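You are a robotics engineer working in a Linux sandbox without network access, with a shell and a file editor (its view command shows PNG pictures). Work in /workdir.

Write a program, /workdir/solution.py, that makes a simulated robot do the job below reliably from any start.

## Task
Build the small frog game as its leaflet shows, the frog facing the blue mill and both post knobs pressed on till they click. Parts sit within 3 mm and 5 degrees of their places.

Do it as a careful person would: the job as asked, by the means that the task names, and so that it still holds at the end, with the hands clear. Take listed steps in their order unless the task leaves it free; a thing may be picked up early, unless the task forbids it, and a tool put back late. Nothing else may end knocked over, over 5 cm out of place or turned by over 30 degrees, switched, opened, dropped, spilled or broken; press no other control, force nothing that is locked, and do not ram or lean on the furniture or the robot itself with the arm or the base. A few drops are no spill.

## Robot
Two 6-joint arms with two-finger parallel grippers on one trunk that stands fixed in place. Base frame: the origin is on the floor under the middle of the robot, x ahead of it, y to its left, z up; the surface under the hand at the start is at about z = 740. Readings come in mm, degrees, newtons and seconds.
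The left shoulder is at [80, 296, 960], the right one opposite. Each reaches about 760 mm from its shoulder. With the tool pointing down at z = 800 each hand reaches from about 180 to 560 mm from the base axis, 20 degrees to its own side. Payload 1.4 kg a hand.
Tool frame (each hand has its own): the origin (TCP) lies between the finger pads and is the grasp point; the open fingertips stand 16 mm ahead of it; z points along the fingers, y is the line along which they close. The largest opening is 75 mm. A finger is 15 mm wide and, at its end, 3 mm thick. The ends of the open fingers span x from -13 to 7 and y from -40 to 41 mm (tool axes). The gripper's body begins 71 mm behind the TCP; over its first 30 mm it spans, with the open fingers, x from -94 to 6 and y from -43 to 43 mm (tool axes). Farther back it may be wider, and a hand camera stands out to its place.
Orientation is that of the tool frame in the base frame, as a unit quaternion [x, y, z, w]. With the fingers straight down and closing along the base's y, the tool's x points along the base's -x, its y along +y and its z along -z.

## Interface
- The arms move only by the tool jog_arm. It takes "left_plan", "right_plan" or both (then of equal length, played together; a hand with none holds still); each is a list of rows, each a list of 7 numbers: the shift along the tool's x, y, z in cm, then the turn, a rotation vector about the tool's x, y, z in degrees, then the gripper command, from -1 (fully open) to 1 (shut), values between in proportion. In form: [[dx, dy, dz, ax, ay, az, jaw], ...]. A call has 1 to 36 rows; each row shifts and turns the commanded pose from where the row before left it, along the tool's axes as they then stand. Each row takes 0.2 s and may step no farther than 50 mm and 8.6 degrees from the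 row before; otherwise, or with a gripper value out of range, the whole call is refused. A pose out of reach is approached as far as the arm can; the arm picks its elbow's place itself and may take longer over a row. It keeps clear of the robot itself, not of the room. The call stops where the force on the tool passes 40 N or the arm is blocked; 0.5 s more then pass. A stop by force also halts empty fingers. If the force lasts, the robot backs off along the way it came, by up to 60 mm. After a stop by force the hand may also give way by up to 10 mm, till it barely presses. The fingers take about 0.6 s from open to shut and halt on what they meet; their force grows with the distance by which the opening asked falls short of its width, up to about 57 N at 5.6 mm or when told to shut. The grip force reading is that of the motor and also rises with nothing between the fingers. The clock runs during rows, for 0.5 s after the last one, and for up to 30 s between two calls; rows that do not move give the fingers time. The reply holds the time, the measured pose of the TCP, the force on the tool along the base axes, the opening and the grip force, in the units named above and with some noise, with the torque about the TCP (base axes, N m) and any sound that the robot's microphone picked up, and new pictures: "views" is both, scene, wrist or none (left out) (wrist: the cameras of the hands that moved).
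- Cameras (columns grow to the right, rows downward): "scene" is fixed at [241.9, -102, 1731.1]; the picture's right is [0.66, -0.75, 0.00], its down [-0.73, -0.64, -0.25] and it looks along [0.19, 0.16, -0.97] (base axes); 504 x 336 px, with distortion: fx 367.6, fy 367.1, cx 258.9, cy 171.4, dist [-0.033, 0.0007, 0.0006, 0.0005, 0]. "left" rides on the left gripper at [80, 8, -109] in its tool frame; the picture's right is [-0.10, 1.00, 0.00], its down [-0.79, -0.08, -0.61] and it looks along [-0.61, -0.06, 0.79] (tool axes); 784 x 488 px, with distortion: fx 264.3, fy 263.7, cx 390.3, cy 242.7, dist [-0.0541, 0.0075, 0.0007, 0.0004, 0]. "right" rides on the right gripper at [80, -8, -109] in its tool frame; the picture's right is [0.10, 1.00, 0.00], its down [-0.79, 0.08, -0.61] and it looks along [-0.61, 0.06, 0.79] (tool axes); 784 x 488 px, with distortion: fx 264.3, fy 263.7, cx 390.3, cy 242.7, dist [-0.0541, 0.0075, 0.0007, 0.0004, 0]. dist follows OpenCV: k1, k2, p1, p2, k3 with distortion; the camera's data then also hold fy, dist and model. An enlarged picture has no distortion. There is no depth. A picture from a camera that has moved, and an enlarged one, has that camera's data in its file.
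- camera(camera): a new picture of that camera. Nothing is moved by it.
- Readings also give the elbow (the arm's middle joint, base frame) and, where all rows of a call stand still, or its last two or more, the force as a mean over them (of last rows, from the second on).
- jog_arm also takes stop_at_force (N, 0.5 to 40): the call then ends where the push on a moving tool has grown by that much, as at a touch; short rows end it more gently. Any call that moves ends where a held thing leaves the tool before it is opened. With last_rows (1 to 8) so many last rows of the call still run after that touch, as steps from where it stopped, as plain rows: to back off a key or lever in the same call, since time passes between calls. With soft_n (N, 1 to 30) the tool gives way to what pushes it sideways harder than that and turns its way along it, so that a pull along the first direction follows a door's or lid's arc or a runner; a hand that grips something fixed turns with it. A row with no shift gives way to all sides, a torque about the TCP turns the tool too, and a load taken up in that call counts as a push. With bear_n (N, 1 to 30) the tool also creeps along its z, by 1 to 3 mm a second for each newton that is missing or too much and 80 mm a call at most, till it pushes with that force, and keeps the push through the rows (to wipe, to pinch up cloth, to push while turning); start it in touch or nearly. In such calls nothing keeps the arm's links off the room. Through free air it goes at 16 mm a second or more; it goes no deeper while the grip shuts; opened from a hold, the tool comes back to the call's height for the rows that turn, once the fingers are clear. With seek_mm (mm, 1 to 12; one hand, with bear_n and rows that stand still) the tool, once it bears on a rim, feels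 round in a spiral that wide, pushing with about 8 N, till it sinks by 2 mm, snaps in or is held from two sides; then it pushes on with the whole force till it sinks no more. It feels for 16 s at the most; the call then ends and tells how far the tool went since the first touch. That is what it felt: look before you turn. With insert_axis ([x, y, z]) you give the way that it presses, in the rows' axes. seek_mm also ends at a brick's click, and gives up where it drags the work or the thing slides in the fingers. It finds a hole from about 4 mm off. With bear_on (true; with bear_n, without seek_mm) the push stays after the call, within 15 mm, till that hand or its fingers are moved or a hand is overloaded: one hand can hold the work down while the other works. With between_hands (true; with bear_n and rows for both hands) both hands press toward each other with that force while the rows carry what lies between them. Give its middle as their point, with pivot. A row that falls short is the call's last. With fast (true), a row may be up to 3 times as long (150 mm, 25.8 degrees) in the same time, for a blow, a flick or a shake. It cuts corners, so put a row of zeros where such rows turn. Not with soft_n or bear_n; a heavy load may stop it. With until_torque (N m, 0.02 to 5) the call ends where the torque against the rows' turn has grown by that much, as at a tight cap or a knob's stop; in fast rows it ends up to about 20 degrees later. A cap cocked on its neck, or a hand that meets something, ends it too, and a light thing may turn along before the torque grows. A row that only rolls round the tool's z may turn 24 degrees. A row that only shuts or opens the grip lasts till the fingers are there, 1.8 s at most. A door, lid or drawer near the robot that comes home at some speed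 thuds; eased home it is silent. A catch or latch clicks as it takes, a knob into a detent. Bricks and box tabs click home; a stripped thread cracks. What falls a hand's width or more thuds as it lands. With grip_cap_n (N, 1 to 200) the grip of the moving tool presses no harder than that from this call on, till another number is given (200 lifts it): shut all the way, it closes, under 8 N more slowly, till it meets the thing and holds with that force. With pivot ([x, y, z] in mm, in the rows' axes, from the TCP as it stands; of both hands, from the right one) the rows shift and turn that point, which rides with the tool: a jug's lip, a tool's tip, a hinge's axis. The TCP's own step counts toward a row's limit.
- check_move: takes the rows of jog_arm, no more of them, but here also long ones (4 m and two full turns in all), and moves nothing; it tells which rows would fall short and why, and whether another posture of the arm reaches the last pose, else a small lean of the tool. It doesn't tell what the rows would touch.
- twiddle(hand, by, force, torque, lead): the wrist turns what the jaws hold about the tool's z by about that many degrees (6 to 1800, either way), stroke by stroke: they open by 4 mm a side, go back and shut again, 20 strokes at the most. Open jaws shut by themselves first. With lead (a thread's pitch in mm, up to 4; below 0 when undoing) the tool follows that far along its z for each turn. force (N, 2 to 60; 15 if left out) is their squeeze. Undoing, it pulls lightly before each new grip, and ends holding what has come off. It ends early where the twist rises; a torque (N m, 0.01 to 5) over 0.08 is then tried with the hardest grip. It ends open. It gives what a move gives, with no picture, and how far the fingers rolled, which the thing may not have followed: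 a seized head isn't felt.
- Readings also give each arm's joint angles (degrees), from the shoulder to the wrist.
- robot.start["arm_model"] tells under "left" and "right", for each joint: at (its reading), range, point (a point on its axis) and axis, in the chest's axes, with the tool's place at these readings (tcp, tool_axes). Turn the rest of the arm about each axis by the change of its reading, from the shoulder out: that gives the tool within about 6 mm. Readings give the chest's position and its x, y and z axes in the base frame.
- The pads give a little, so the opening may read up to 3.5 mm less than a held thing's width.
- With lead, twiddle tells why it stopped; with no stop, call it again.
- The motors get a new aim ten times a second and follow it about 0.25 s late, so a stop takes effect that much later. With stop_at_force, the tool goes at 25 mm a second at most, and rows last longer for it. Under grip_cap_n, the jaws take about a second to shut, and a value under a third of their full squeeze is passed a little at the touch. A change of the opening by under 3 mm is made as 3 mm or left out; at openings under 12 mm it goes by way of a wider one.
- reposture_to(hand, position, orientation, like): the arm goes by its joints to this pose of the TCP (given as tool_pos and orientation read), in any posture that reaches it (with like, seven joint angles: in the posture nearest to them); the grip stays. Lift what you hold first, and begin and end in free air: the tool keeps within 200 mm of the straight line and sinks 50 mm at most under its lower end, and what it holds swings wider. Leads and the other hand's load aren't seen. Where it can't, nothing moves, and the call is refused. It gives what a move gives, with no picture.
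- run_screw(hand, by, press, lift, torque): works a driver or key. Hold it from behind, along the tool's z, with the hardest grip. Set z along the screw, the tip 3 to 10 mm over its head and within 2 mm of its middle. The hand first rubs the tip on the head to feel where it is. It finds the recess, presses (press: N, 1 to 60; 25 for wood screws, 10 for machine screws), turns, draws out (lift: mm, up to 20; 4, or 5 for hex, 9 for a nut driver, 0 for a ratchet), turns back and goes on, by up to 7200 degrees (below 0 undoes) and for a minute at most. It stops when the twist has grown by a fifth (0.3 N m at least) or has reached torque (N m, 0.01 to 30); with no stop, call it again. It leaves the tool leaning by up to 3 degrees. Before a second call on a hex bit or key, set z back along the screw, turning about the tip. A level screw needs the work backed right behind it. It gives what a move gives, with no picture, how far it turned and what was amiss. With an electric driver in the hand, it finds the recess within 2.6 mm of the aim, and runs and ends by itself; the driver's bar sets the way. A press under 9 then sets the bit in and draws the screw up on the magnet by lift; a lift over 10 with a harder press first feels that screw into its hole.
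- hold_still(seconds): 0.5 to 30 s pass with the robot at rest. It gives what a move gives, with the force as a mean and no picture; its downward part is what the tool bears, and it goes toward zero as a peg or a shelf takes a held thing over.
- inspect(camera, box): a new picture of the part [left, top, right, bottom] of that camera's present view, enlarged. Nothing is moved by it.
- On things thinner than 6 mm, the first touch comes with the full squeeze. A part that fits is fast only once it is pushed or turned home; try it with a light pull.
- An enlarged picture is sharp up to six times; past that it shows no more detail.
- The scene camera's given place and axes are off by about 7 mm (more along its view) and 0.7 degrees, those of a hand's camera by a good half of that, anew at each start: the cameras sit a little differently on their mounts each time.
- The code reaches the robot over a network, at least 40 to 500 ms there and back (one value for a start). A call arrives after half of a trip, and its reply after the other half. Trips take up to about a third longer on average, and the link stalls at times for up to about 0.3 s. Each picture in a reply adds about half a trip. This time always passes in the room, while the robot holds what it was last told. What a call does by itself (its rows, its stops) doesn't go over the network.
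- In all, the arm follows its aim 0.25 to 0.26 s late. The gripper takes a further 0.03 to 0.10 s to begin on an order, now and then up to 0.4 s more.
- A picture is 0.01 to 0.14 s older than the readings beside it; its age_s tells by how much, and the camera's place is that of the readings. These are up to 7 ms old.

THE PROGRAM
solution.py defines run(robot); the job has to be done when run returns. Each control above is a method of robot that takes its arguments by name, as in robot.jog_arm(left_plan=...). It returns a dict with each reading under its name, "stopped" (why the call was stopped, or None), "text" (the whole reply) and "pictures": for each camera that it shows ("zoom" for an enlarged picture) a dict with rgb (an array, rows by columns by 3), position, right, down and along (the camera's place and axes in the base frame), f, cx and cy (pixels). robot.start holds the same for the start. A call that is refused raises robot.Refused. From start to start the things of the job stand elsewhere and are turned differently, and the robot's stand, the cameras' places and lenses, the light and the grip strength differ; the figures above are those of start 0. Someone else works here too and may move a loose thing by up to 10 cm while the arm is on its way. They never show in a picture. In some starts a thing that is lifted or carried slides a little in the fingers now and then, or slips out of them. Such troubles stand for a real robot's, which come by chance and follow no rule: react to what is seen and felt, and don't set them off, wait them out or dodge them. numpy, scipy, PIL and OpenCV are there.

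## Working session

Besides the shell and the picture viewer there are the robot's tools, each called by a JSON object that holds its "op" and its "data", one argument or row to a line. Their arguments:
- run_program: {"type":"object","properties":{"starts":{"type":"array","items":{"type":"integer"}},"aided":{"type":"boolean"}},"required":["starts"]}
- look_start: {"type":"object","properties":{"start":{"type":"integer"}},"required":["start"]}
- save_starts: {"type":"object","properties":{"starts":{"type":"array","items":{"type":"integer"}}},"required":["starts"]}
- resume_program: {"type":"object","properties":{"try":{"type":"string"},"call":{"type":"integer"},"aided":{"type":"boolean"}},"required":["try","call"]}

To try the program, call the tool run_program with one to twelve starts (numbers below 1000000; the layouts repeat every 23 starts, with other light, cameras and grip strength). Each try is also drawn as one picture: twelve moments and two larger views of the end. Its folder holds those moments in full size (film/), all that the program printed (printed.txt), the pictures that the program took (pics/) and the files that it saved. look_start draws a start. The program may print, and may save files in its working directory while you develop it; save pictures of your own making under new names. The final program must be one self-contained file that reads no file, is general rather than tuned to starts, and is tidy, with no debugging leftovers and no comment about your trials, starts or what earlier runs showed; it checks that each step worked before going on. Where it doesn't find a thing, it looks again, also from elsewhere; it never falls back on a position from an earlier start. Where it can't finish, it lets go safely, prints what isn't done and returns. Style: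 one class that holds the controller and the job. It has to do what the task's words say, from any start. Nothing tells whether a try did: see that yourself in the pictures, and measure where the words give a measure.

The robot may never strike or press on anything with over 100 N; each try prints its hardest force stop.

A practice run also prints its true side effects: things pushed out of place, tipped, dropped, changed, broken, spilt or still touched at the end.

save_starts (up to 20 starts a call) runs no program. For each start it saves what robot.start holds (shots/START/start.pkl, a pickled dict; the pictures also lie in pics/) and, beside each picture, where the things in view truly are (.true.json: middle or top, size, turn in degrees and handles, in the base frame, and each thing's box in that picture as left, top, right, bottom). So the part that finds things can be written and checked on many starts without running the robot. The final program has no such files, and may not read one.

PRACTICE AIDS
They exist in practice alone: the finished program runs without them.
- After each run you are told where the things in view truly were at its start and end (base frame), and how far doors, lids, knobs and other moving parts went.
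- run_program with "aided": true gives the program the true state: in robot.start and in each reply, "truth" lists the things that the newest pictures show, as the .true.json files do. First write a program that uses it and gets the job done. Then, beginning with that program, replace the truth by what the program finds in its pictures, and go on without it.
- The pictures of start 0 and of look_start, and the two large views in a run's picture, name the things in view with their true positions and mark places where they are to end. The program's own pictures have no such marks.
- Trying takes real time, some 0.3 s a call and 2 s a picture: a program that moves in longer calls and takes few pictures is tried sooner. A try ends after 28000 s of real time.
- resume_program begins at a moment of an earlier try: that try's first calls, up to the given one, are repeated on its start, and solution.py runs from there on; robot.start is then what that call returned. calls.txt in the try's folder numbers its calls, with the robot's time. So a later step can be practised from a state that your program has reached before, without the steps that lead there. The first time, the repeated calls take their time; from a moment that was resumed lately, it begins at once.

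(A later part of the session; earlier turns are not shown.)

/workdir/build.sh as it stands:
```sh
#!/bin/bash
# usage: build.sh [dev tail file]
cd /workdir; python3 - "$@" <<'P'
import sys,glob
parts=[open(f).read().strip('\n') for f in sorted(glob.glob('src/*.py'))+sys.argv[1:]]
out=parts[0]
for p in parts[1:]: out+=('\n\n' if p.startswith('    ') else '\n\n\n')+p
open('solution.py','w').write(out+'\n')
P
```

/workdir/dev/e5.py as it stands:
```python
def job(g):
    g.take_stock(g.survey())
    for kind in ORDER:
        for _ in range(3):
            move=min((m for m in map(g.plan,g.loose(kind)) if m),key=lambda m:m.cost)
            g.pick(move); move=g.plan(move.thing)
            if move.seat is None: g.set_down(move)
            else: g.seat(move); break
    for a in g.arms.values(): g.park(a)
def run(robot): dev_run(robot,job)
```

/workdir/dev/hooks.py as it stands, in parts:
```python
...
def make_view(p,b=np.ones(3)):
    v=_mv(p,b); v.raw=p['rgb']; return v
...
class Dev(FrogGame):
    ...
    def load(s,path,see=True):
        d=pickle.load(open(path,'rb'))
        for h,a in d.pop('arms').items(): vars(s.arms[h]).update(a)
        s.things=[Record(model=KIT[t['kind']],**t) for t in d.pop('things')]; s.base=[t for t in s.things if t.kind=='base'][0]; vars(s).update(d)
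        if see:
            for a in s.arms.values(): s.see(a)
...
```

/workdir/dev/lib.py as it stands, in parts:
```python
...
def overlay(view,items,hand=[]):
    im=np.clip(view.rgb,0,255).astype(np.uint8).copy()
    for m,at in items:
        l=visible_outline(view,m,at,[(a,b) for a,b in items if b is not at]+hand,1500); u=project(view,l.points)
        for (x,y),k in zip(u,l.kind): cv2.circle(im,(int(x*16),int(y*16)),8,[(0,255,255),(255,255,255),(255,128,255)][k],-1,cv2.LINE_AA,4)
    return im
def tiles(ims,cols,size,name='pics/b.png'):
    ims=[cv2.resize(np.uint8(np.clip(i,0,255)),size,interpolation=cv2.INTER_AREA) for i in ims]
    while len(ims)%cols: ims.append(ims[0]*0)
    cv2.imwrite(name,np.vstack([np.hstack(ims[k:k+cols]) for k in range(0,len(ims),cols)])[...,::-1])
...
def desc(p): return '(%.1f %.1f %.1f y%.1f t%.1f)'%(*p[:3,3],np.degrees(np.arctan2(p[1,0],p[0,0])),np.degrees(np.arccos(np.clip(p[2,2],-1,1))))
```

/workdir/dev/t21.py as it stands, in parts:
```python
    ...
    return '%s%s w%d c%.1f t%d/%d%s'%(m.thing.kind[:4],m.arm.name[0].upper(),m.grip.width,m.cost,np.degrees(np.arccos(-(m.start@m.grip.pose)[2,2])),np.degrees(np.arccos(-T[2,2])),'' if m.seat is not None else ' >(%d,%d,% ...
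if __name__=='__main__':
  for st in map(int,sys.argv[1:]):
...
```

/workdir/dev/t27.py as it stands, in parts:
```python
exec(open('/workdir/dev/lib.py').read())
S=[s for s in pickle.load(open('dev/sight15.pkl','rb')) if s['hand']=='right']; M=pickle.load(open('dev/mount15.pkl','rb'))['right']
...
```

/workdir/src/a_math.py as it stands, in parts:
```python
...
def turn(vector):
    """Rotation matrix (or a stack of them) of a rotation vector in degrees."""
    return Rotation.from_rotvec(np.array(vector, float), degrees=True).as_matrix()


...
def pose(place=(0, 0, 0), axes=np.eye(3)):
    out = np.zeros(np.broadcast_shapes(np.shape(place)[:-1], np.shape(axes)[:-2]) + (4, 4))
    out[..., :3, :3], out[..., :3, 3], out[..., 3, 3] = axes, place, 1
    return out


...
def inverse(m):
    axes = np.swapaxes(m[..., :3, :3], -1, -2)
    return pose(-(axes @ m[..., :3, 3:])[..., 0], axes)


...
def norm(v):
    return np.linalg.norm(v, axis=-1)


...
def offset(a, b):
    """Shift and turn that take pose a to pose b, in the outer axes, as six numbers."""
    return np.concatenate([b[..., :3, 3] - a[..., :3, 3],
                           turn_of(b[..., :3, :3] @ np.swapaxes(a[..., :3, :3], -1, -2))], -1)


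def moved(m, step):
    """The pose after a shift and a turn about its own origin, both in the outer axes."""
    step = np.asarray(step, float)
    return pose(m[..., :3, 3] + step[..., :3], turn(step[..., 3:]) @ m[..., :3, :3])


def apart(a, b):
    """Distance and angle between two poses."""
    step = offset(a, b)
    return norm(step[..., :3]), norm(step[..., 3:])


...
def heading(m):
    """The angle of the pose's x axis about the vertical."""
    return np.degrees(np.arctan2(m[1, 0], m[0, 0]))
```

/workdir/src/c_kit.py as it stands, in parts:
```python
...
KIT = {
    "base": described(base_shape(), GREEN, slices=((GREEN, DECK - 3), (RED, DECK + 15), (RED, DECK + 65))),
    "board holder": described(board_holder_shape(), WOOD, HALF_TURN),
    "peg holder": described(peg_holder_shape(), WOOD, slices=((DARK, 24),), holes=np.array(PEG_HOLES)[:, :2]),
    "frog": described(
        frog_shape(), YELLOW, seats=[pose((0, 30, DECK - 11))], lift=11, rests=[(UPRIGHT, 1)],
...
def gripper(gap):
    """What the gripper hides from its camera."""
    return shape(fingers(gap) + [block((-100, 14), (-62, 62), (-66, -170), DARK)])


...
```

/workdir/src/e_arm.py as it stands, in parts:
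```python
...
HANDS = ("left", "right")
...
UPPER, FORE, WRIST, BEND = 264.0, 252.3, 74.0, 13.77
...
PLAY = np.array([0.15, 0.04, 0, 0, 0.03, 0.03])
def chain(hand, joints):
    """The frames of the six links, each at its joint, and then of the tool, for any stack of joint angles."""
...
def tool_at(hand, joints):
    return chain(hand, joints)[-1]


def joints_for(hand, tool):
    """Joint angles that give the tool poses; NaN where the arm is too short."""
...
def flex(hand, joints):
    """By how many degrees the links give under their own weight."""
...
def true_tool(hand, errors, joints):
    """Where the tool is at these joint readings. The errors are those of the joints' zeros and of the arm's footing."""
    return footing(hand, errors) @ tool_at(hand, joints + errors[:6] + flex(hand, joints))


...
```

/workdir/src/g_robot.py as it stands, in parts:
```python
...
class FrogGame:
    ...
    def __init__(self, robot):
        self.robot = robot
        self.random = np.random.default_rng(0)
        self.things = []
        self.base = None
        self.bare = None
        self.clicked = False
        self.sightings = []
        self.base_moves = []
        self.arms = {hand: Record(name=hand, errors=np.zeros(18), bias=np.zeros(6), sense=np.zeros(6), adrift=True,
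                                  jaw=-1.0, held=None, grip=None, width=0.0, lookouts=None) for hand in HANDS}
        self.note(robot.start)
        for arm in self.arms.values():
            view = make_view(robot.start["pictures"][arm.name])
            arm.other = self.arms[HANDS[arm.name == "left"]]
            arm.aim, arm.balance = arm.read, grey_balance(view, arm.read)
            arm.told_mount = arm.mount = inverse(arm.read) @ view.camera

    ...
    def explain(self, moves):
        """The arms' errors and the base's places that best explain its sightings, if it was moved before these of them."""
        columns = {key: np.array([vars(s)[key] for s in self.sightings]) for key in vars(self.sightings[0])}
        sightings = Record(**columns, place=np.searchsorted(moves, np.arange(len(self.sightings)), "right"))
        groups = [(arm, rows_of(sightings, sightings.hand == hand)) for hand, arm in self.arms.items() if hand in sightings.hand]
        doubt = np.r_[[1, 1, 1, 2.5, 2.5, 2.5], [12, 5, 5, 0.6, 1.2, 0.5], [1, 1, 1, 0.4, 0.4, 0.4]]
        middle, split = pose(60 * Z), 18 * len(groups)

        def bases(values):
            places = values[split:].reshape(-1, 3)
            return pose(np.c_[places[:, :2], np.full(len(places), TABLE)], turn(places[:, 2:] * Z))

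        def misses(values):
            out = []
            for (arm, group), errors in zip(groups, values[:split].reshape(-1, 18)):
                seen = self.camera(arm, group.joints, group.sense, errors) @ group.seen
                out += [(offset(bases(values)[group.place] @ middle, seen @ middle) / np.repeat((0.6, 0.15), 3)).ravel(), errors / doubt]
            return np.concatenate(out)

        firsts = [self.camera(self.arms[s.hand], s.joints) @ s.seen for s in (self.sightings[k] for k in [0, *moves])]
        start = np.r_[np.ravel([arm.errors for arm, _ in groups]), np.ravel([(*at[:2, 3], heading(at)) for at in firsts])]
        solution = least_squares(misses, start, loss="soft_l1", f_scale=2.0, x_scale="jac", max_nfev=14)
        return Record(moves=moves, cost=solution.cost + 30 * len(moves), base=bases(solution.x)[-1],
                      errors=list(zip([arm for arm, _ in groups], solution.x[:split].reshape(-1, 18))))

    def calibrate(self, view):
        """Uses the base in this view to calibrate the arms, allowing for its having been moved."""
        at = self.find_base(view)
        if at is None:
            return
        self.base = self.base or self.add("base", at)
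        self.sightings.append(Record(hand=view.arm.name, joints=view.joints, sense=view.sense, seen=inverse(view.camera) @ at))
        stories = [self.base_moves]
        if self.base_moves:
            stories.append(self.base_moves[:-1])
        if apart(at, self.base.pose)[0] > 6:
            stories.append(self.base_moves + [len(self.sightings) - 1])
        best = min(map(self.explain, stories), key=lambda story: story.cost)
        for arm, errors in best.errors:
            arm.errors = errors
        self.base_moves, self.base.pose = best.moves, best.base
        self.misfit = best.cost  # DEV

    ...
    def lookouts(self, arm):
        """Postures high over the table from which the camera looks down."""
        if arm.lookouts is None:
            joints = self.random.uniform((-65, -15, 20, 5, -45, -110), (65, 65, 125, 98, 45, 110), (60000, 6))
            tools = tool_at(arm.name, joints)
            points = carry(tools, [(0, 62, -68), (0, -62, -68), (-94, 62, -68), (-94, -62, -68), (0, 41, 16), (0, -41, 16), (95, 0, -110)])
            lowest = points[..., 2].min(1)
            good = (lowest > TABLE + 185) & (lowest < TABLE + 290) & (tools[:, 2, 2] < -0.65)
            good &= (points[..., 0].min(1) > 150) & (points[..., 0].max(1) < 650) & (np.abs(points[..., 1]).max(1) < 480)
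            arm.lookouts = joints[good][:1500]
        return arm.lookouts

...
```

```bash
cd /workdir && ls runs/016_start5 runs/016_start12 && export OMP_NUM_THREADS=1 && cat > dev/t28.py <<'E'
exec(open('/workdir/dev/lib.py').read())
mid=pose(60*Z)
doubt = np.r_[[1, 1, 1, 2.5, 2.5, 2.5], [12, 5, 5, 0.6, 1.2, 0.5], [1, 1, 1, 0.4, 0.4, 0.4]]
def data(run,hand):
    S=[s for s in pickle.load(open(f'runs/{run}/sights.pkl','rb')) if s['hand']==hand]
    return Record(hand=hand,M=S[0]['mount'],J=np.array([s['joints'] for s in S]),SE=np.array([s['sense'] for s in S]),seen=np.array([s['seen'] for s in S]),A=np.array([s['angles'] for s in S]))
def solve(D,name,extra,n,dx,doubt=doubt,b0=None,show=True):
    first=true_tool(D.hand,np.zeros(18),D.J)@D.M@D.seen; b0=np.r_[np.median(first[:,:2,3],0),heading(first[0])] if b0 is None else np.array(b0,float)
    def res(v,raw=False):
        e=v[:18]; b=pose((v[18],v[19],740),turn(v[20]*Z)); x=v[21:]
        cam=true_tool(D.hand,e,D.J-D.SE*PLAY+extra(x))@D.M@moved(np.eye(4),e[12:])
        r=offset(b@mid,cam@D.seen@mid)
        if raw: return r
        return np.r_[(r/np.repeat((0.6,0.15),3)).ravel(),e/doubt,x/dx]
    s=least_squares(res,np.r_[np.zeros(18),b0,np.zeros(n)],x_scale='jac',loss='soft_l1',f_scale=2)
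    r=res(s.x,True)
    if show: print('%-8s'%name,round(s.cost),'rms',r.std(0).round(2),s.x[:12].round(1),s.x[18:21].round(0),s.x[21:].round(2))
    return r
if __name__=='__main__':
  for run in ('016_start5','016_start12'):
    for hand in HANDS:
        D=data(run,hand); print(run,hand,len(D.J)); F=flex(hand,D.J)
        r=solve(D,'plain',lambda x:0,0,1)
        if r[:,:3].std()>3: print(r[:,:2].round(0).T); continue
        solve(D,'flex',lambda x:F*x,6,3)
        solve(D,'play',lambda x:D.SE*x,6,0.5)
        solve(D,'gain',lambda x:D.J*x/100,6,3)
        solve(D,'all',lambda x:D.J*x[:6]/100+F*x[6:12]+D.SE*x[12:],18,np.repeat((3,3,.5),6))
E
python3 dev/t28.py
```

```text
runs/016_start12:
calls.txt
film
film.png
log.pkl
pics
printed.txt
shots.pkl
sights.pkl
solution.py

runs/016_start5:
calls.txt
film
film.png
log.pkl
pics
printed.txt
shots.pkl
sights.pkl
solution.py
016_start5 left 36
plain    38 rms [0.36 0.38 0.42 0.1  0.1  0.04] [-0.   0.2 -0.6  3.   1.   1.6 -0.  -0.  -3.8  0.3 -0.8 -0. ] [413. -62. -97.] []
flex     36 rms [0.37 0.34 0.41 0.1  0.09 0.04] [-0.   0.4 -0.6  3.   1.   1.5 -0.   0.  -3.3  0.3 -0.8 -0. ] [414. -62. -97.] [ 0.   -0.17  0.   -0.09  0.27  0.42]
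play     37 rms [0.34 0.37 0.41 0.1  0.1  0.04] [-0.   0.2 -0.5  2.9  1.   1.6 -0.  -0.  -3.4  0.3 -0.8 -0. ] [413. -62. -97.] [-0.01 -0.01 -0.01  0.   -0.02  0.  ]
gain     34 rms [0.35 0.32 0.39 0.1  0.08 0.04] [-0.   0.4 -0.9  3.   1.1  1.5 -0.  -0.  -3.4  0.3 -0.9 -0. ] [414. -62. -97.] [-0.1   0.03  0.19  0.14 -0.23 -0.01]
all      33 rms [0.32 0.32 0.38 0.1  0.08 0.04] [-0.   0.3 -0.7  2.8  1.   1.5  0.   0.  -3.2  0.3 -0.9 -0. ] [414. -62. -97.] [-0.08 -0.15  0.28  0.25 -0.23 -0.01  0.    0.35 -0.36  0.23 -0.01 -0.05 -0.   -0.   -0.02 -0.01 -0.01 -0.  ]
016_start5 right 36
plain    125 rms [1.45 1.07 0.49 0.07 0.14 0.18] [-0.1  0.6 -0.5  5.   2.1 -1.  -0.   0.  -6.8 -0.5 -1.4 -0. ] [413. -66. -97.] []
flex     121 rms [1.4  1.05 0.49 0.08 0.12 0.18] [-0.1  0.7  0.4  4.8  2.1 -1.   0.   0.  -6.1 -0.5 -1.4 -0. ] [413. -66. -97.] [-0.   -0.   -1.63  0.94  0.02 -0.08]
play     124 rms [1.43 1.08 0.49 0.07 0.14 0.18] [-0.1  0.6 -0.5  5.   2.1 -1.   0.   0.  -6.6 -0.5 -1.4 -0. ] [413. -66. -97.] [ 0.   -0.    0.    0.01 -0.01  0.01]
gain     123 rms [1.42 1.07 0.49 0.07 0.13 0.18] [-0.1  0.5 -0.2  5.1  2.1 -1.   0.   0.  -6.6 -0.5 -1.4 -0. ] [412. -66. -97.] [ 0.13 -0.01 -0.16 -0.14 -0.04  0.03]
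all      118 rms [1.35 1.07 0.48 0.08 0.11 0.18] [-0.1  0.8  0.4  4.5  2.1 -1.   0.  -0.  -5.  -0.5 -1.4 -0. ] [413. -66. -97.] [ 0.13  0.62 -0.07  0.13 -0.47  0.05  0.   -0.98 -0.95  1.   -0.78  1.35 -0.01 -0.01  0.    0.01 -0.02  0.  ]
016_start12 left 36
plain    36 rms [0.35 0.41 0.35 0.08 0.11 0.06] [-0.   0.1 -0.3  1.6  0.   1.   0.  -0.  -2.5  0.4 -0.9 -0. ] [464. -83. -90.] []
flex     34 rms [0.35 0.39 0.35 0.08 0.1  0.05] [-0.   0.3 -0.6  1.6  0.   1.   0.   0.  -2.1  0.3 -1.  -0. ] [464. -84. -90.] [ 0.   -0.13  0.43 -0.02  0.34 -1.33]
play     35 rms [0.35 0.38 0.34 0.08 0.1  0.06] [-0.   0.1 -0.3  1.6  0.   1.  -0.  -0.  -2.6  0.4 -0.9 -0. ] [464. -83. -90.] [0.   0.01 0.01 0.   0.02 0.  ]
gain     34 rms [0.35 0.38 0.35 0.08 0.1  0.05] [-0.   0.3 -0.4  1.7  0.   1.   0.  -0.  -2.4  0.3 -1.  -0. ] [464. -84. -90.] [ 0.04  0.02  0.05 -0.04 -0.22  0.01]
all      31 rms [0.34 0.33 0.32 0.09 0.1  0.05] [-0.   0.4 -0.7  1.4  0.   1.  -0.  -0.  -1.9  0.3 -1.  -0. ] [464. -84. -90.] [ 0.03  0.19  0.15  0.23 -0.39 -0.01 -0.   -0.25  0.62  0.25 -0.15 -1.45 -0.01  0.01  0.    0.    0.02 -0.  ]
016_start12 right 36
plain    42 rms [0.32 0.33 0.45 0.12 0.12 0.04] [ 0.   0.   0.1 -2.  -2.2  1.8 -0.   0.  -0.2 -0.3 -1.   0. ] [476. -76. -89.] []
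flex     40 rms [0.3  0.31 0.43 0.11 0.12 0.04] [ 0.  -0.   0.5 -2.  -2.2  1.8 -0.  -0.  -0.6 -0.3 -1.   0. ] [476. -76. -89.] [-0.    0.05 -0.66  0.01  0.02 -1.07]
play     40 rms [0.32 0.32 0.41 0.11 0.12 0.04] [ 0.  -0.   0.2 -2.  -2.2  1.8  0.  -0.  -0.3 -0.3 -1.   0. ] [476. -76. -89.] [ 0.01  0.03  0.    0.   -0.01  0.01]
gain     41 rms [0.3  0.32 0.44 0.12 0.12 0.04] [ 0.   0.   0.  -2.  -2.2  1.8 -0.  -0.  -0.6 -0.3 -1.   0. ] [476. -76. -89.] [-0.01  0.16  0.11  0.09 -0.11  0.01]
all      38 rms [0.29 0.31 0.39 0.11 0.12 0.04] [ 0.   0.   0.3 -1.7 -2.2  1.8  0.   0.  -1.2 -0.3 -1.   0. ] [476. -76. -89.] [-0.02  0.02  0.01 -0.15 -0.49 -0.02  0.   -0.07 -0.53 -0.25 -0.67 -0.63  0.01  0.03  0.   -0.    0.    0.01]
```

```bash
cd /workdir && export OMP_NUM_THREADS=1 && cat > dev/t29.py <<'E'
__name__='x'
exec(open('/workdir/dev/t28.py').read())
D=data('016_start5','right'); r=solve(D,'plain',lambda x:0,0,1)
for k in np.argsort(-norm(r[:,:3]))[:5]: print(k,r[k],D.J[k].round(0))
# run 015 sightings with these errors
S=[s for s in pickle.load(open('dev/sight15.pkl','rb')) if s['hand']=='right']
e=np.r_[-0.1,0.6,-0.5,5,2.1,-1,0,0,-6.8,-0.5,-1.4,0,np.zeros(6)]
for s in S: print(desc(true_tool('right',e,s['joints']-s['sense']*PLAY)@D.M@s['seen']),s['joints'].round(0))
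print(offset(D.M,pickle.load(open('dev/mount15.pkl','rb'))['right']))
E
python3 dev/t29.py
```

```text
plain    125 rms [1.45 1.07 0.49 0.07 0.14 0.18] [-0.1  0.6 -0.5  5.   2.1 -1.  -0.   0.  -6.8 -0.5 -1.4 -0. ] [413. -66. -97.] []
9 [ 5.19  4.6   1.49 -0.17 -0.47  0.81] [ 18.  40.  25.  88.  -1. -46.]
24 [ 5.8   2.46  1.47 -0.17 -0.4   0.33] [ 19.  40.  30.  91. -21. 106.]
1 [ 2.89  3.38  0.84 -0.06 -0.21  0.55] [ 29.  45.  37.  90. -31. -96.]
22 [-1.17 -0.01 -0.45  0.    0.1  -0.02] [ 60.  45.  36.  83.  28. -73.]
27 [-0.89 -0.66 -0.05  0.08 -0.03 -0.01] [ 20.  16.  64.  72. -38. -93.]
(452.3 -98.3 738.4 y-97.4 t0.3) [ 18.  22.  69.  87.  27. -37.]
(451.6 -97.9 740.1 y-97.3 t0.1) [  31.   34.   71.   37.   24. -109.]
(451.3 -97.3 740.8 y-97.3 t0.2) [   6.   32.   61.   59.  -10. -105.]
(450.4 -99.0 739.3 y-97.5 t0.2) [ 63.  23.  73.  86.  13. -66.]
(449.8 -102.2 739.8 y-97.5 t0.3) [24. -5. 94. 94. 11. 46.]
(457.8 -94.8 741.8 y-96.9 t0.8) [34. 51. 25. 78. 13. 97.]
(455.8 -96.7 741.3 y-97.0 t0.5) [13. 44. 37. 96. -9. 32.]
[ 0.15  0.02  0.16  0.02 -0.07 -0.01]
```

```bash
cd /workdir && export OMP_NUM_THREADS=1 && cat > dev/t29.py <<'E'
__name__='x'
exec(open('/workdir/dev/t28.py').read())
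D=data('016_start5','right'); r=solve(D,'plain',lambda x:0,0,1)
st,L=log('016_start5')
for k in range(36):
    fr=chain('right',D.J[k]); rep=[l[2] for l in L if 'right_joint angles' in l[2] and np.allclose(l[2]['right_joint angles'],D.A[k])][0]
    if norm(r[k,:3])>1.2 or fr[3][0,3]>400: print(k,norm(r[k,:3]).round(1),'wrist',fr[3][:3,3].round(),'tcp',fr[6][:3,3].round(),'cam',(fr[6]@D.M)[:3,3].round(),rep['right_ft_force'],rep['right_moment'],(D.J[k]-(np.array(D.A[k])[[0,1,3,4,5,6]]+(0,0,-BEND,BEND,-90,0))).round(1))
E
python3 dev/t29.py
```

```text
plain    125 rms [1.45 1.07 0.49 0.07 0.14 0.18] [-0.1  0.6 -0.5  5.   2.1 -1.  -0.   0.  -6.8 -0.5 -1.4 -0. ] [413. -66. -97.] []
0 0.8 wrist [ 448. -213. 1227.] tcp [ 516. -140. 1005.] cam [ 504. -264. 1045.] [-4.3, -0.5, -0.9] [-0.04, 0.0, -0.1] [-0.   0.   0.1 -0.2 -0.1 -0. ]
1 4.5 wrist [ 457.  -77. 1186.] tcp [468. -17. 949.] cam [ 532. -115. 1008.] [-0.6, -0.3, 1.6] [-0.01, 0.03, -0.03] [ 0.1 -0.   0.1 -0.2 -0.   0.1]
9 7.1 wrist [ 459. -167. 1266.] tcp [ 541. -169. 1035.] cam [ 478. -254. 1112.] [-2.5, -0.2, -0.8] [0.03, -0.06, -0.03] [-0.   0.1  0.1 -0.2  0.1  0.1]
16 0.9 wrist [ 424. -278. 1165.] tcp [ 469. -139.  994.] cam [ 381. -168. 1086.] [1.5, 0.4, 2.6] [-0.05, 0.03, -0.01] [ 0.   0.   0.  -0.1  0.1  0.1]
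18 0.3 wrist [ 461. -179. 1179.] tcp [460. -99. 954.] cam [ 425. -217.  996.] [-1.6, 0.3, 0.9] [-0.04, 0.03, -0.05] [-0.  -0.   0.1 -0.1  0.1  0.1]
22 1.3 wrist [ 288.   94. 1186.] tcp [409.  74. 989.] cam [ 397.   26. 1110.] [-3.7, -8.2, -2.6] [0.07, -0.02, -0.04] [ 0.1 -0.1  0.1 -0.1  0.1  0.1]
23 0.2 wrist [ 443. -168. 1213.] tcp [ 509. -169.  977.] cam [ 457. -257. 1058.] [4.6, 2.1, 2.4] [0.0, 0.0, 0.05] [-0.   0.1 -0.  -0.1  0.1  0.1]
24 6.5 wrist [ 462. -160. 1250.] tcp [ 507.  -40. 1051.] cam [ 468.  -22. 1175.] [-1.5, -1.3, -1.2] [-0.06, -0.01, 0.02] [ 0.   0.   0.  -0.   0.1  0. ]
28 1.0 wrist [ 400. -428. 1160.] tcp [ 363. -288.  981.] cam [ 335. -299. 1108.] [0.6, 0.6, 0.1] [-0.03, -0.04, 0.05] [ 0.1 -0.   0.1 -0.1  0.1  0.1]
```

View /workdir/runs/016_start5/film.png

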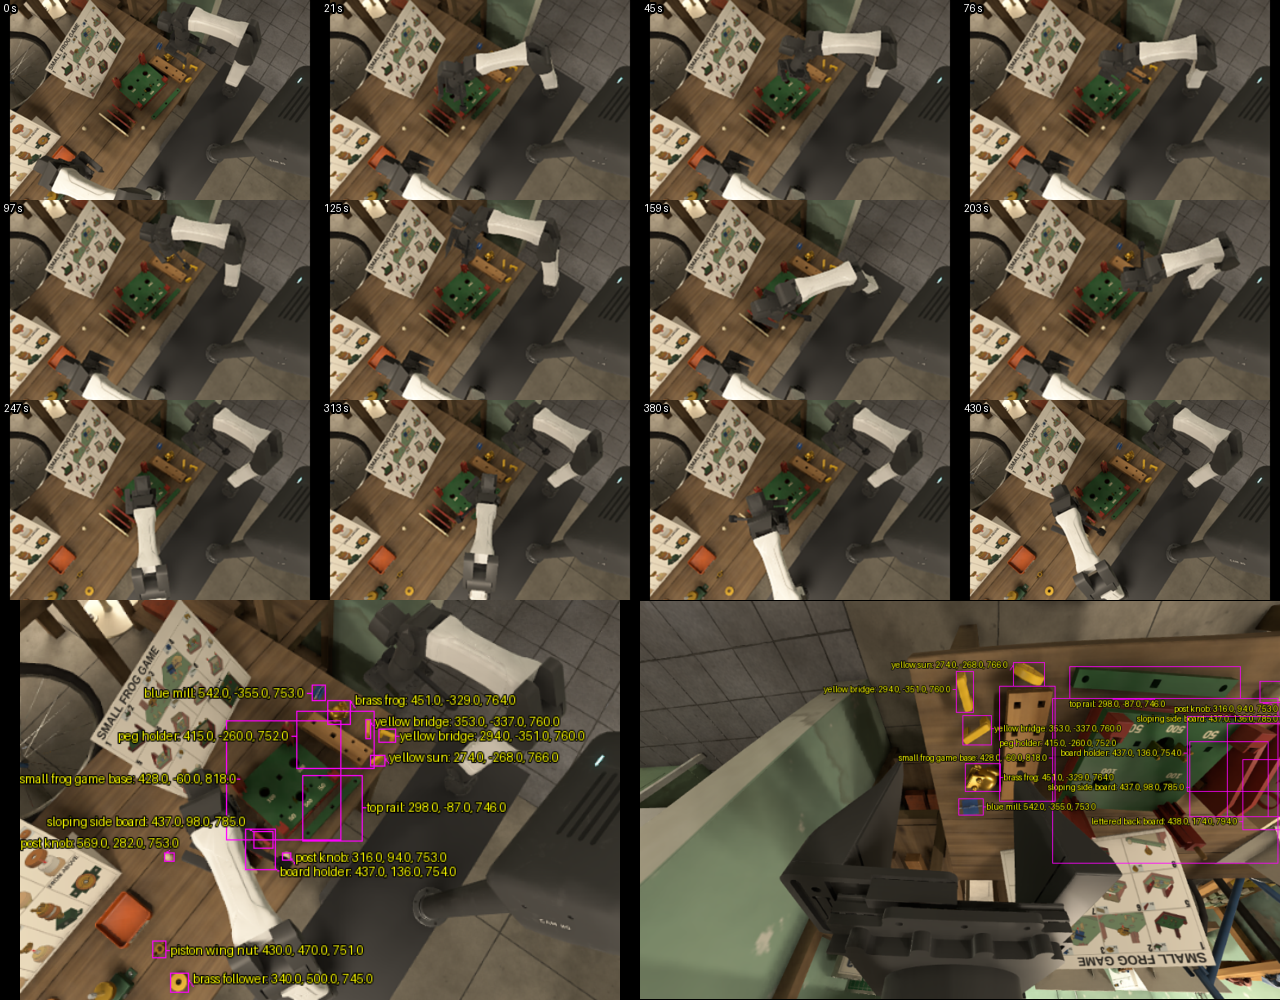

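```bash
cd /workdir && export OMP_NUM_THREADS=1 && cat > dev/t29.py <<'E'
__name__='x'
exec(open('/workdir/dev/t28.py').read())
D=data('016_start5','right'); r=solve(D,'plain',lambda x:0,0,1)
st,L=log('016_start5')
ims=[]
for k in (9,24):
    n=[i for i,l in enumerate(L) if 'right_joint angles' in l[2] and np.allclose(l[2]['right_joint angles'],D.A[k])][0]
    f=sorted(glob.glob('runs/016_start5/pics/*right.png')); 
    for p in f:
        j=json.load(open(p[:-4]+'.json'))
        if norm(np.array(j['position'])-(tool_at('right',D.J[k])@inverse(pose(st['right_tool_pos'],Rotation.from_quat(st['right_orientation']).as_matrix()))@make_view(dict(st['pictures']['right'])).camera)[:3,3])<1.5: break
    print(p,j); print(L[n][2]['text'][-420:])
    pic=dict(st['pictures']['right'],rgb=cv2.imread(p)[...,::-1].copy()); v=make_view(pic)
    ims.append(overlay(v,[(KIT['base'],D.seen[k])],[(gripper(75),inverse(D.M))])); ims.append(pic['rgb'])
tiles(ims,2,(980,610))
E
python3 dev/t29.py
```

```text
plain    125 rms [1.45 1.07 0.49 0.07 0.14 0.18] [-0.1  0.6 -0.5  5.   2.1 -1.  -0.   0.  -6.8 -0.5 -1.4 -0. ] [413. -66. -97.] []
runs/016_start5/pics/044_right.png {'position': [474.1, -263.2, 1109.4], 'right': [-0.8696, 0.3684, -0.3286], 'down': [-0.0282, 0.6275, 0.7781], 'along': [0.4928, 0.686, -0.5353], 'f': 264.3, 'cx': 390.3, 'cy': 242.7, 'fy': 263.7, 'dist': [-0.0541, 0.0075, 0.0007, 0.0004, 0], 'model': 'radial', 'age_s': 0.044}
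_orientation: [-0.52, 0.824, -0.043, 0.22]
right_ft_force: [-2.5, -0.2, -0.8]
right_moment: [0.03, -0.06, -0.03]
right_finger_gap: 75.0
right_finger_force: 0.1
right_joint angles: [18.4, 40.1, 0.0, 39.2, 74.8, 88.7, -45.8]
right_elbow: [240.9, -240.0, 1161.8]
right joints allow a turn about the tool's z of: [40.0, -70.0]
chest position: [0.0, 0.1, 960.0]
chest axes: [[1.0, 0.0, 0.0], [0.0, 1.0, 0.0], [0.0, 0.0, 1.0]]
runs/016_start5/pics/083_right.png {'position': [466.7, -13.3, 1179.6], 'right': [0.9518, 0.1531, 0.2657], 'down': [0.0897, -0.9676, 0.2363], 'along': [0.2933, -0.201, -0.9347], 'f': 264.3, 'cx': 390.3, 'cy': 242.7, 'fy': 263.7, 'dist': [-0.0541, 0.0075, 0.0007, 0.0004, 0], 'model': 'radial', 'age_s': 0.031}
_orientation: [0.644, 0.726, 0.228, -0.08]
right_ft_force: [-1.5, -1.3, -1.2]
right_moment: [-0.06, -0.01, 0.02]
right_finger_gap: 75.0
right_finger_force: 0.0
right_joint angles: [19.2, 39.7, 0.0, 43.8, 77.2, 69.4, 106.0]
right_elbow: [237.8, -238.1, 1162.8]
right joints allow a turn about the tool's z of: [10.0, -20.0]
chest position: [0.0, 0.1, 960.0]
chest axes: [[1.0, 0.0, 0.0], [0.0, 1.0, 0.0], [0.0, 0.0, 1.0]]
```

View /workdir/pics/b.png

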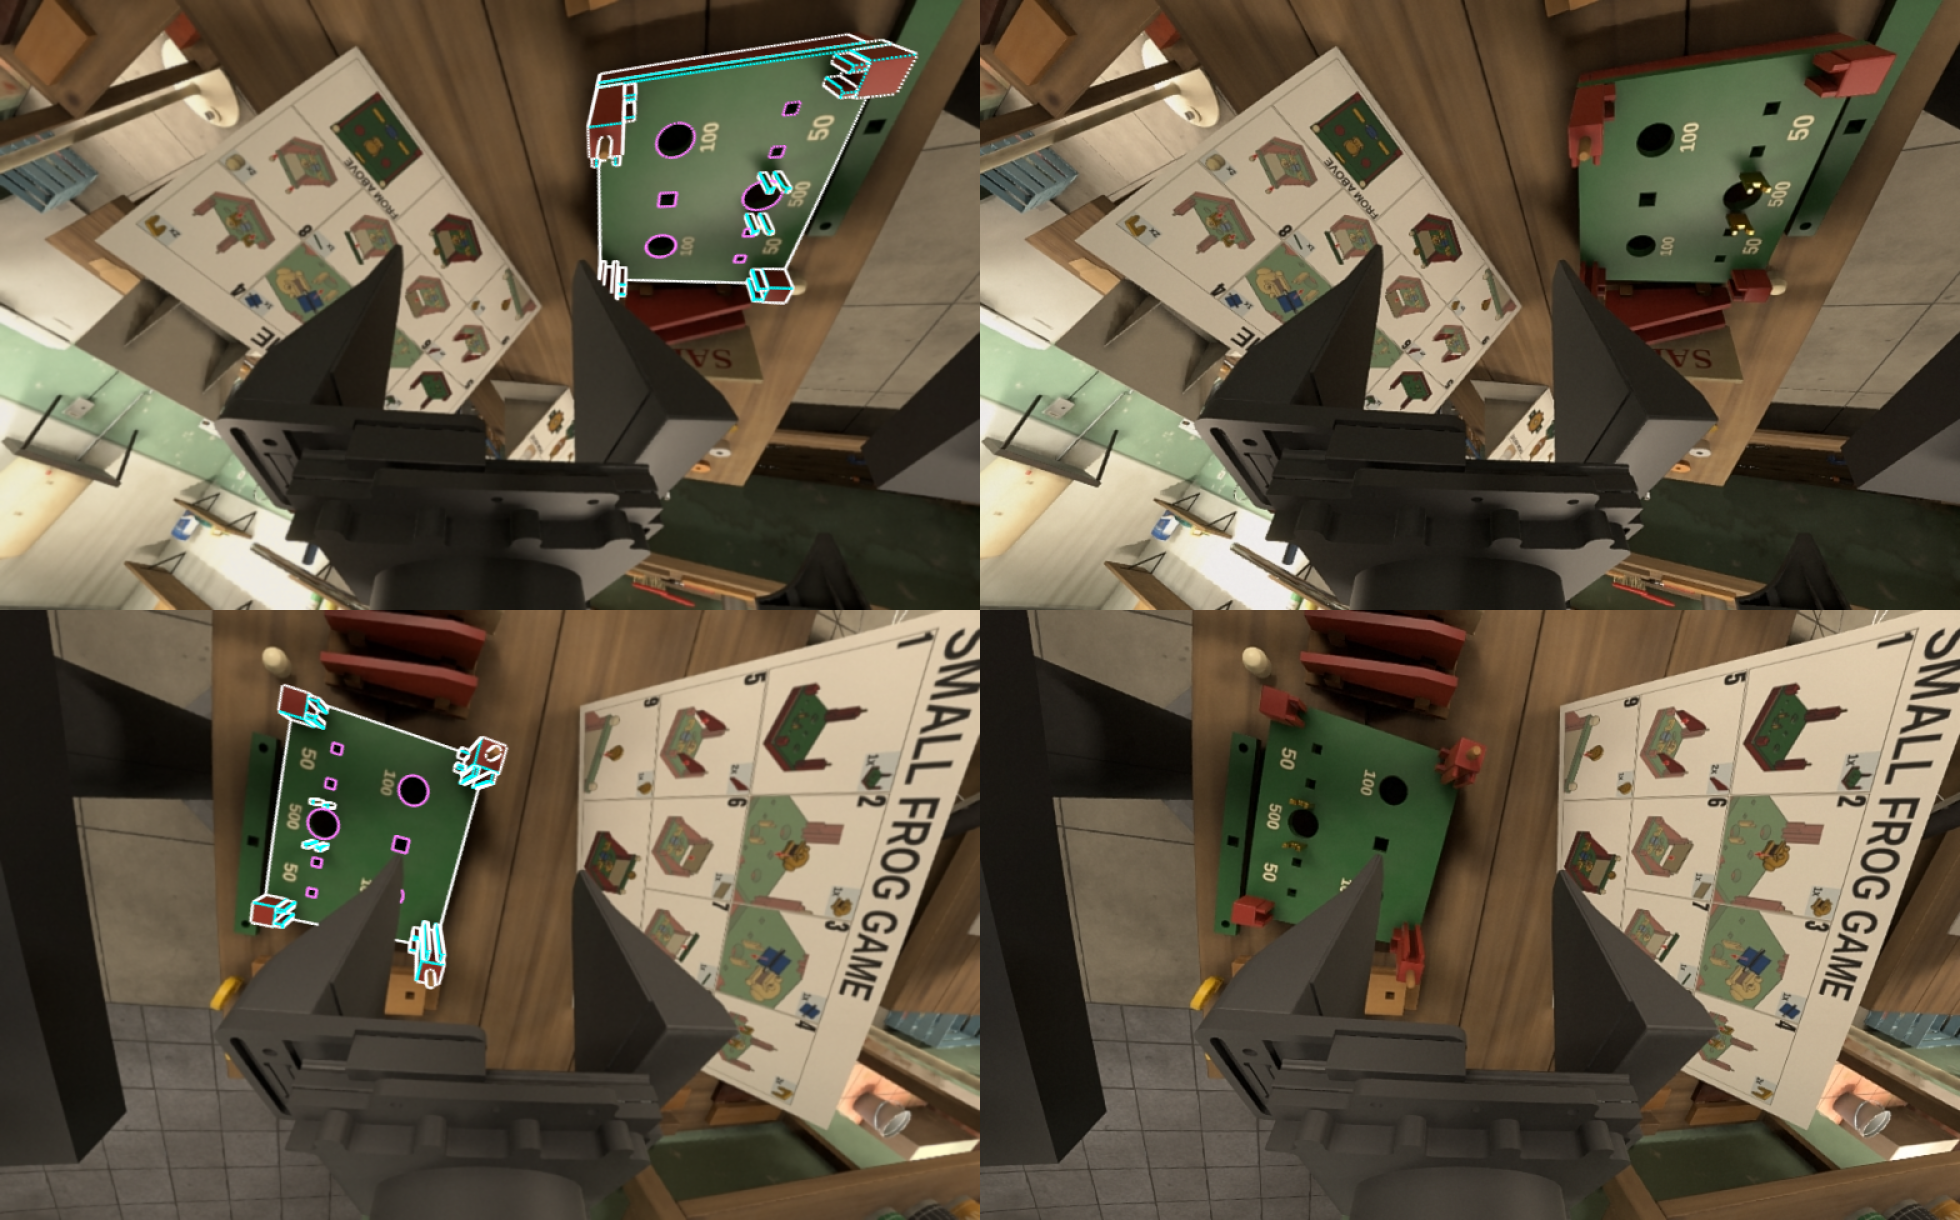

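```bash
cd /workdir && export OMP_NUM_THREADS=1 && cat > dev/t29.py <<'E'
__name__='x'
exec(open('/workdir/dev/t28.py').read())
D=data('016_start5','right'); r=solve(D,'plain',lambda x:0,0,1)
B=pose((428,-60,740),turn(-96*Z)); T=B@inverse(D.seen)@inverse(D.M); R=tool_at('right',D.J); O=offset(R,T); dJ=joints_for('right',T)-D.J
for k in np.argsort(norm(O[:,:3])): print(k,norm(r[k,:3]).round(1),norm(O[k,:3]).round(1),norm(O[k,3:]).round(1),O[k].round(1),dJ[k].round(1),D.J[k].round(0))
E
python3 dev/t29.py
```

```text
plain    125 rms [1.45 1.07 0.49 0.07 0.14 0.18] [-0.1  0.6 -0.5  5.   2.1 -1.  -0.   0.  -6.8 -0.5 -1.4 -0. ] [413. -66. -97.] []
14 1.1 6.1 6.3 [-0.  -6.  -1.3 -4.2  4.2  2.2] [ 0.6  4.2 -4.2  4.7  2.6 -1.9] [17. 12. 74. 88. 16. 37.]
28 1.0 6.4 4.7 [ 2.2  6.  -0.6 -0.3  3.7  2.9] [ 2.1  3.8 -4.7  4.5  1.7 -0.3] [-21.  21.  79.  96. -33.  46.]
33 0.2 8.2 5.4 [-1.9  1.3 -7.9 -2.3  4.6  1.8] [ 1.7  3.8 -3.2  4.   2.7 -0.9] [ -7.   0.  89.  74. -24.   7.]
12 0.4 9.8 5.5 [-2.5 -3.  -9.  -3.1  4.2  1.8] [ 1.2  3.4 -1.9  3.1  2.6 -1.3] [  3. -12.  86.  89. -12.  45.]
11 0.3 10.2 6.1 [-0.7 -7.3 -7.1 -4.6  3.5  2. ] [ 0.5  4.3 -4.7  5.8  3.1 -2.2] [ 16.  16.  72.  80. -23. -53.]
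23 0.2 10.7 6.4 [-1.1 -5.5 -9.1 -4.9  3.7  1.7] [ 0.6  4.8 -6.2  6.6  2.9 -2.1] [ 19.  31.  54.  74.  -4. -48.]
29 1.0 11.9 5.2 [  1.4  -3.4 -11.3  -3.5   3.5   1.7] [ 0.4  4.2 -3.3  4.1  2.9 -1.7] [  7.  -2. 102.  74. -38.  84.]
18 0.3 12.0 5.9 [ -1.3  -5.8 -10.4  -4.6   3.2   1.8] [ 0.6  5.  -7.1  7.8  3.1 -2.3] [ 17.  34.  56.  75. -36. -35.]
13 1.0 12.1 6.0 [  1.3 -11.5  -3.5  -4.7   3.1   2.1] [-0.   4.2 -4.6  5.7  3.3 -2.3] [ 20.  18.  75.  84. -20. -31.]
25 0.8 13.0 6.4 [  0.9  -8.  -10.2  -4.9   4.    0.9] [ 0.   3.9 -3.2  4.2  2.3 -2.4] [ 22.   7.  85.  55.  14. -16.]
30 1.1 13.5 6.3 [  3.1 -12.9  -2.3  -5.2   2.9   1.9] [-0.5  3.5 -2.5  3.5  3.  -2.6] [31.  6. 81. 90. 15. 40.]
0 0.8 14.2 5.8 [ -0.3  -2.5 -13.9  -4.4   3.7   1.3] [ 0.8  5.3 -7.2  7.5  3.  -2. ] [ 13.  29.  53.  74. -33. -68.]
16 0.9 14.3 5.3 [  1.9   2.3 -14.   -3.3   3.9   1.3] [ 1.   4.3 -5.4  6.3  2.7 -1.7] [  4.  21.  78.  56. -39.  60.]
15 0.4 14.7 6.6 [  1.9 -13.   -6.6  -5.7   3.    1.5] [-0.3  3.8 -3.4  4.8  2.8 -2.7] [ 30.  11.  76.  76.   3. -14.]
31 0.4 14.9 6.9 [  4.1 -13.6  -4.5  -6.3   2.3   1.7] [-0.4  3.8 -4.   5.4  3.2 -2.7] [ 37.  23.  64.  81.   6. -51.]
35 0.9 16.4 5.8 [  0.8  -7.7 -14.4  -4.9   2.5   1.7] [-0.   4.1 -4.   6.   2.9 -3.1] [ 25.  14.  89.  60. -37.  47.]
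32 0.6 17.1 7.2 [  7.4 -15.2  -2.3  -6.8   1.3   1.8] [-0.8  3.1 -2.4  4.2  3.3 -3.1] [ 49.  26.  63.  83.  20. -31.]
9 7.1 17.3 6.5 [ -6.2 -10.2 -12.6  -4.6   4.5   0.6] [ 0.   5.3 -7.6  8.   2.5 -1.7] [ 18.  40.  25.  88.  -1. -46.]
34 0.7 17.9 7.2 [  8.6 -14.8  -5.4  -6.9   1.2   1.5] [-1.8  2.7 -0.5  2.2  2.9 -4.4] [ 49. -10. 100.  75.  19. -79.]
20 0.2 18.0 5.6 [  0.6  -0.7 -18.   -4.1   3.6   1.2] [ 0.7  4.2 -4.6  5.5  2.4 -2.1] [ 13.  17.  68.  64. -19.  85.]
5 0.7 18.3 6.6 [  0.9 -13.1 -12.7  -6.    2.2   1.6] [-0.1  3.9 -3.9  5.8  2.8 -3. ] [ 35.  19.  70.  66. -12.   0.]
10 0.5 18.3 6.6 [  2.1 -14.2 -11.3  -5.9   2.8   1.3] [-0.7  3.4 -2.   3.4  2.2 -3.3] [34.  4. 90. 60. 14. 25.]
22 1.3 18.5 7.6 [  9.2 -13.5  -8.7  -7.5   0.    1.3] [-0.8  3.1 -2.5  4.2  3.2 -3.4] [ 60.  45.  36.  83.  28. -73.]
7 0.3 18.9 6.7 [ -0.3 -10.6 -15.7  -6.1   2.3   1.7] [ 0.1  4.9 -6.1  6.5  2.8 -2.6] [37. 34. 40. 84.  2. 62.]
27 1.1 18.9 6.0 [  2.   -3.5 -18.5  -5.1   3.1   1. ] [ 0.6  4.8 -5.1  6.5  3.1 -2.4] [ 20.  16.  64.  72. -38. -93.]
3 0.4 19.1 6.4 [  2.2  -7.9 -17.2  -5.8   2.4   1.1] [ 0.1  4.  -3.2  5.2  3.2 -2.8] [  28.    3.   85.   64.  -25. -103.]
17 0.3 19.5 7.0 [  4.1 -15.9 -10.4  -6.7   1.5   1.4] [-0.6  3.2 -2.5  4.2  2.7 -3.1] [48. 25. 54. 81. 19. 28.]
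1 4.5 20.6 6.2 [ -0.6 -15.6 -13.4  -5.5   2.6   1.2] [-0.4  5.2 -7.4  8.2  3.3 -2.2] [ 29.  45.  37.  90. -31. -96.]
24 6.5 20.7 5.8 [ -3.3  -7.5 -19.   -4.5   3.6   1. ] [ 0.   5.1 -7.2  7.5  2.6 -1.9] [ 19.  40.  30.  91. -21. 106.]
4 0.5 21.0 7.4 [  7.9 -17.7  -8.1  -7.2   0.6   1.4] [-1.3  1.8  0.2  1.6  2.6 -4.5] [58.  8. 78. 77. 37. 46.]
21 0.7 21.6 6.9 [  5.3 -18.5  -9.9  -6.5   1.6   1.6] [-1.3  2.9 -1.2  2.7  2.6 -3.8] [46.  5. 92. 67. 20. 55.]
8 0.2 22.0 6.2 [  2.  -10.4 -19.3  -5.7   2.3   1.1] [-0.2  4.  -3.6  6.2  2.4 -3.4] [ 32.  12.  88.  45. -29.  13.]
19 0.3 22.0 6.1 [  4.5 -10.1 -19.1  -5.8   1.5   1.1] [-0.5  4.  -3.3  6.4  2.8 -3.8] [ 37.  10.  73.  70. -40.  35.]
6 1.1 22.2 7.3 [  5.7 -15.2 -15.1  -7.1   0.6   1.4] [-0.7  3.1 -2.6  3.8  2.6 -3.7] [57. 41. 26. 92. 33. 90.]
2 0.8 26.0 7.3 [  8.8 -20.5 -13.3  -7.2   0.4   1.1] [-1.7  2.4 -0.2  2.8  2.  -4.3] [58. -2. 96. 57. 15.  1.]
26 0.7 26.0 7.3 [  6.2 -17.9 -17.9  -7.2   0.2   1.2] [-0.7  2.9 -2.   4.6  2.5 -3.3] [58. 31. 43. 79. 11. 40.]
```

```bash
cd /workdir && python3 - <<'E'
import re
p='src/g_robot.py'; s=open(p).read()
s=s.replace("self.random.uniform((-65, -15, 20, 5, -45, -110), (65, 65, 125, 98, 45, 110), (60000, 6))","self.random.uniform((-65, -15, 40, 5, -45, -110), (65, 65, 125, 90, 45, 110), (60000, 6))")
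s=s.replace("solution.cost + 30 * len(moves)","solution.cost + 60 * len(moves)").replace("if apart(at, self.base.pose)[0] > 6:","if apart(at, self.base.pose)[0] > 12:")
s=s.replace("        self.bare = None\n","        self.bare = None\n        self.lost_at = None\n")
open(p,'w').write(s)
E
./build.sh dev/hooks.py dev/e5.py
```

```text
(no output)
```

{"op": "run_program", "data": {
  "starts": [12]
}}

```text
start 12: the program ran to its end; ended at 122 s after 63 calls; force stops 0; side effects: none; picture: runs/017_start12/film.png
truly, at the start (base frame, mm): small frog game base middle [472.0, -83.0, 818.0], turned -89.0 degrees; brass frog middle [263.0, 1.0, 763.0], turned 5.0 degrees; blue mill middle [406.0, -365.0, 753.0], turned 95.0 degrees; yellow bridge middle [474.0, -341.0, 760.0], turned -54.0 degrees; sloping side board middle [535.0, 70.0, 785.0], turned 5.0 degrees; yellow bridge middle [648.0, -308.0, 760.0], turned -144.0 degrees; sloping side board middle [532.0, 108.0, 785.0], turned 5.0 degrees; lettered back board middle [528.0, 146.0, 794.0], turned 5.0 degrees; top rail middle [318.0, -60.0, 746.0], turned -98.0 degrees; yellow sun middle [597.0, -254.0, 766.0], turned 34.0 degrees; post knob middle [413.0, 232.0, 753.0], turned 7.0 degrees; post knob middle [307.0, 190.0, 753.0], turned -138.0 degrees; peg holder middle [415.0, -260.0, 752.0], turned -90.0 degrees; board holder middle [532.0, 108.0, 754.0], turned 5.0 degrees
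truly, at the end (base frame, mm): small frog game base middle [472.0, -83.0, 818.0], turned -89.0 degrees; brass frog middle [263.0, 1.0, 763.0], turned 5.0 degrees; blue mill middle [406.0, -365.0, 753.0], turned 95.0 degrees; yellow bridge middle [474.0, -341.0, 760.0], turned -54.0 degrees; sloping side board middle [535.0, 70.0, 785.0], turned 5.0 degrees; yellow bridge middle [648.0, -308.0, 760.0], turned -144.0 degrees; sloping side board middle [532.0, 108.0, 785.0], turned 5.0 degrees; lettered back board middle [528.0, 146.0, 794.0], turned 5.0 degrees; top rail middle [318.0, -60.0, 746.0], turned -98.0 degrees; yellow sun middle [597.0, -254.0, 766.0], turned 34.0 degrees; post knob middle [413.0, 232.0, 753.0], turned 7.0 degrees; post knob middle [307.0, 190.0, 753.0], turned -138.0 degrees; brass follower middle [340.0, 500.0, 745.0], turned -90.0 degrees; piston wing nut middle [430.0, 470.0, 751.0], turned -90.0 degrees; board holder middle [532.0, 108.0, 754.0], turned 5.0 degrees; piston spacer middle [340.0, 600.0, 752.0], turned -90.0 degrees
survey 17 14 19 [] 97.8
spot bridge 0.88 [ 476. -337.  760.]
spot bridge 0.88 [ 650. -303.  759.]
spot sun 0.83 [ 598. -249.  766.]
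spot mill 0.82 [ 407. -362.  750.]
spot knob 0.62 [413. 238. 749.]
spot knob 0.5 [306. 195. 748.]
spot frog 0.44 [261.   4. 758.]
stock base(473 -79 818 y-89 t0) side board(535 75 784 y5 t0) side board(532 113 784 y5 t0) back board(528 151 794 y-174 t0) board holder(532 113 754 y5 t0) rail(319 -56 746 y82 t0) peg holder(417 -256 752 y-90 t0) bridge(476 -337 760 y-54 t1) bridge(650 -303 760 y37 t0) sun(598 -249 766 y-145 t0) mill(407 -362 753 y-84 t0) knob(413 238 753 y82 t0) knob(306 195 753 y45 t0) frog(261 4 763 y5 t111) missing []
EXC ValueError('min() iterable argument is empty') []
end call 63 t=121 cpu=49
```

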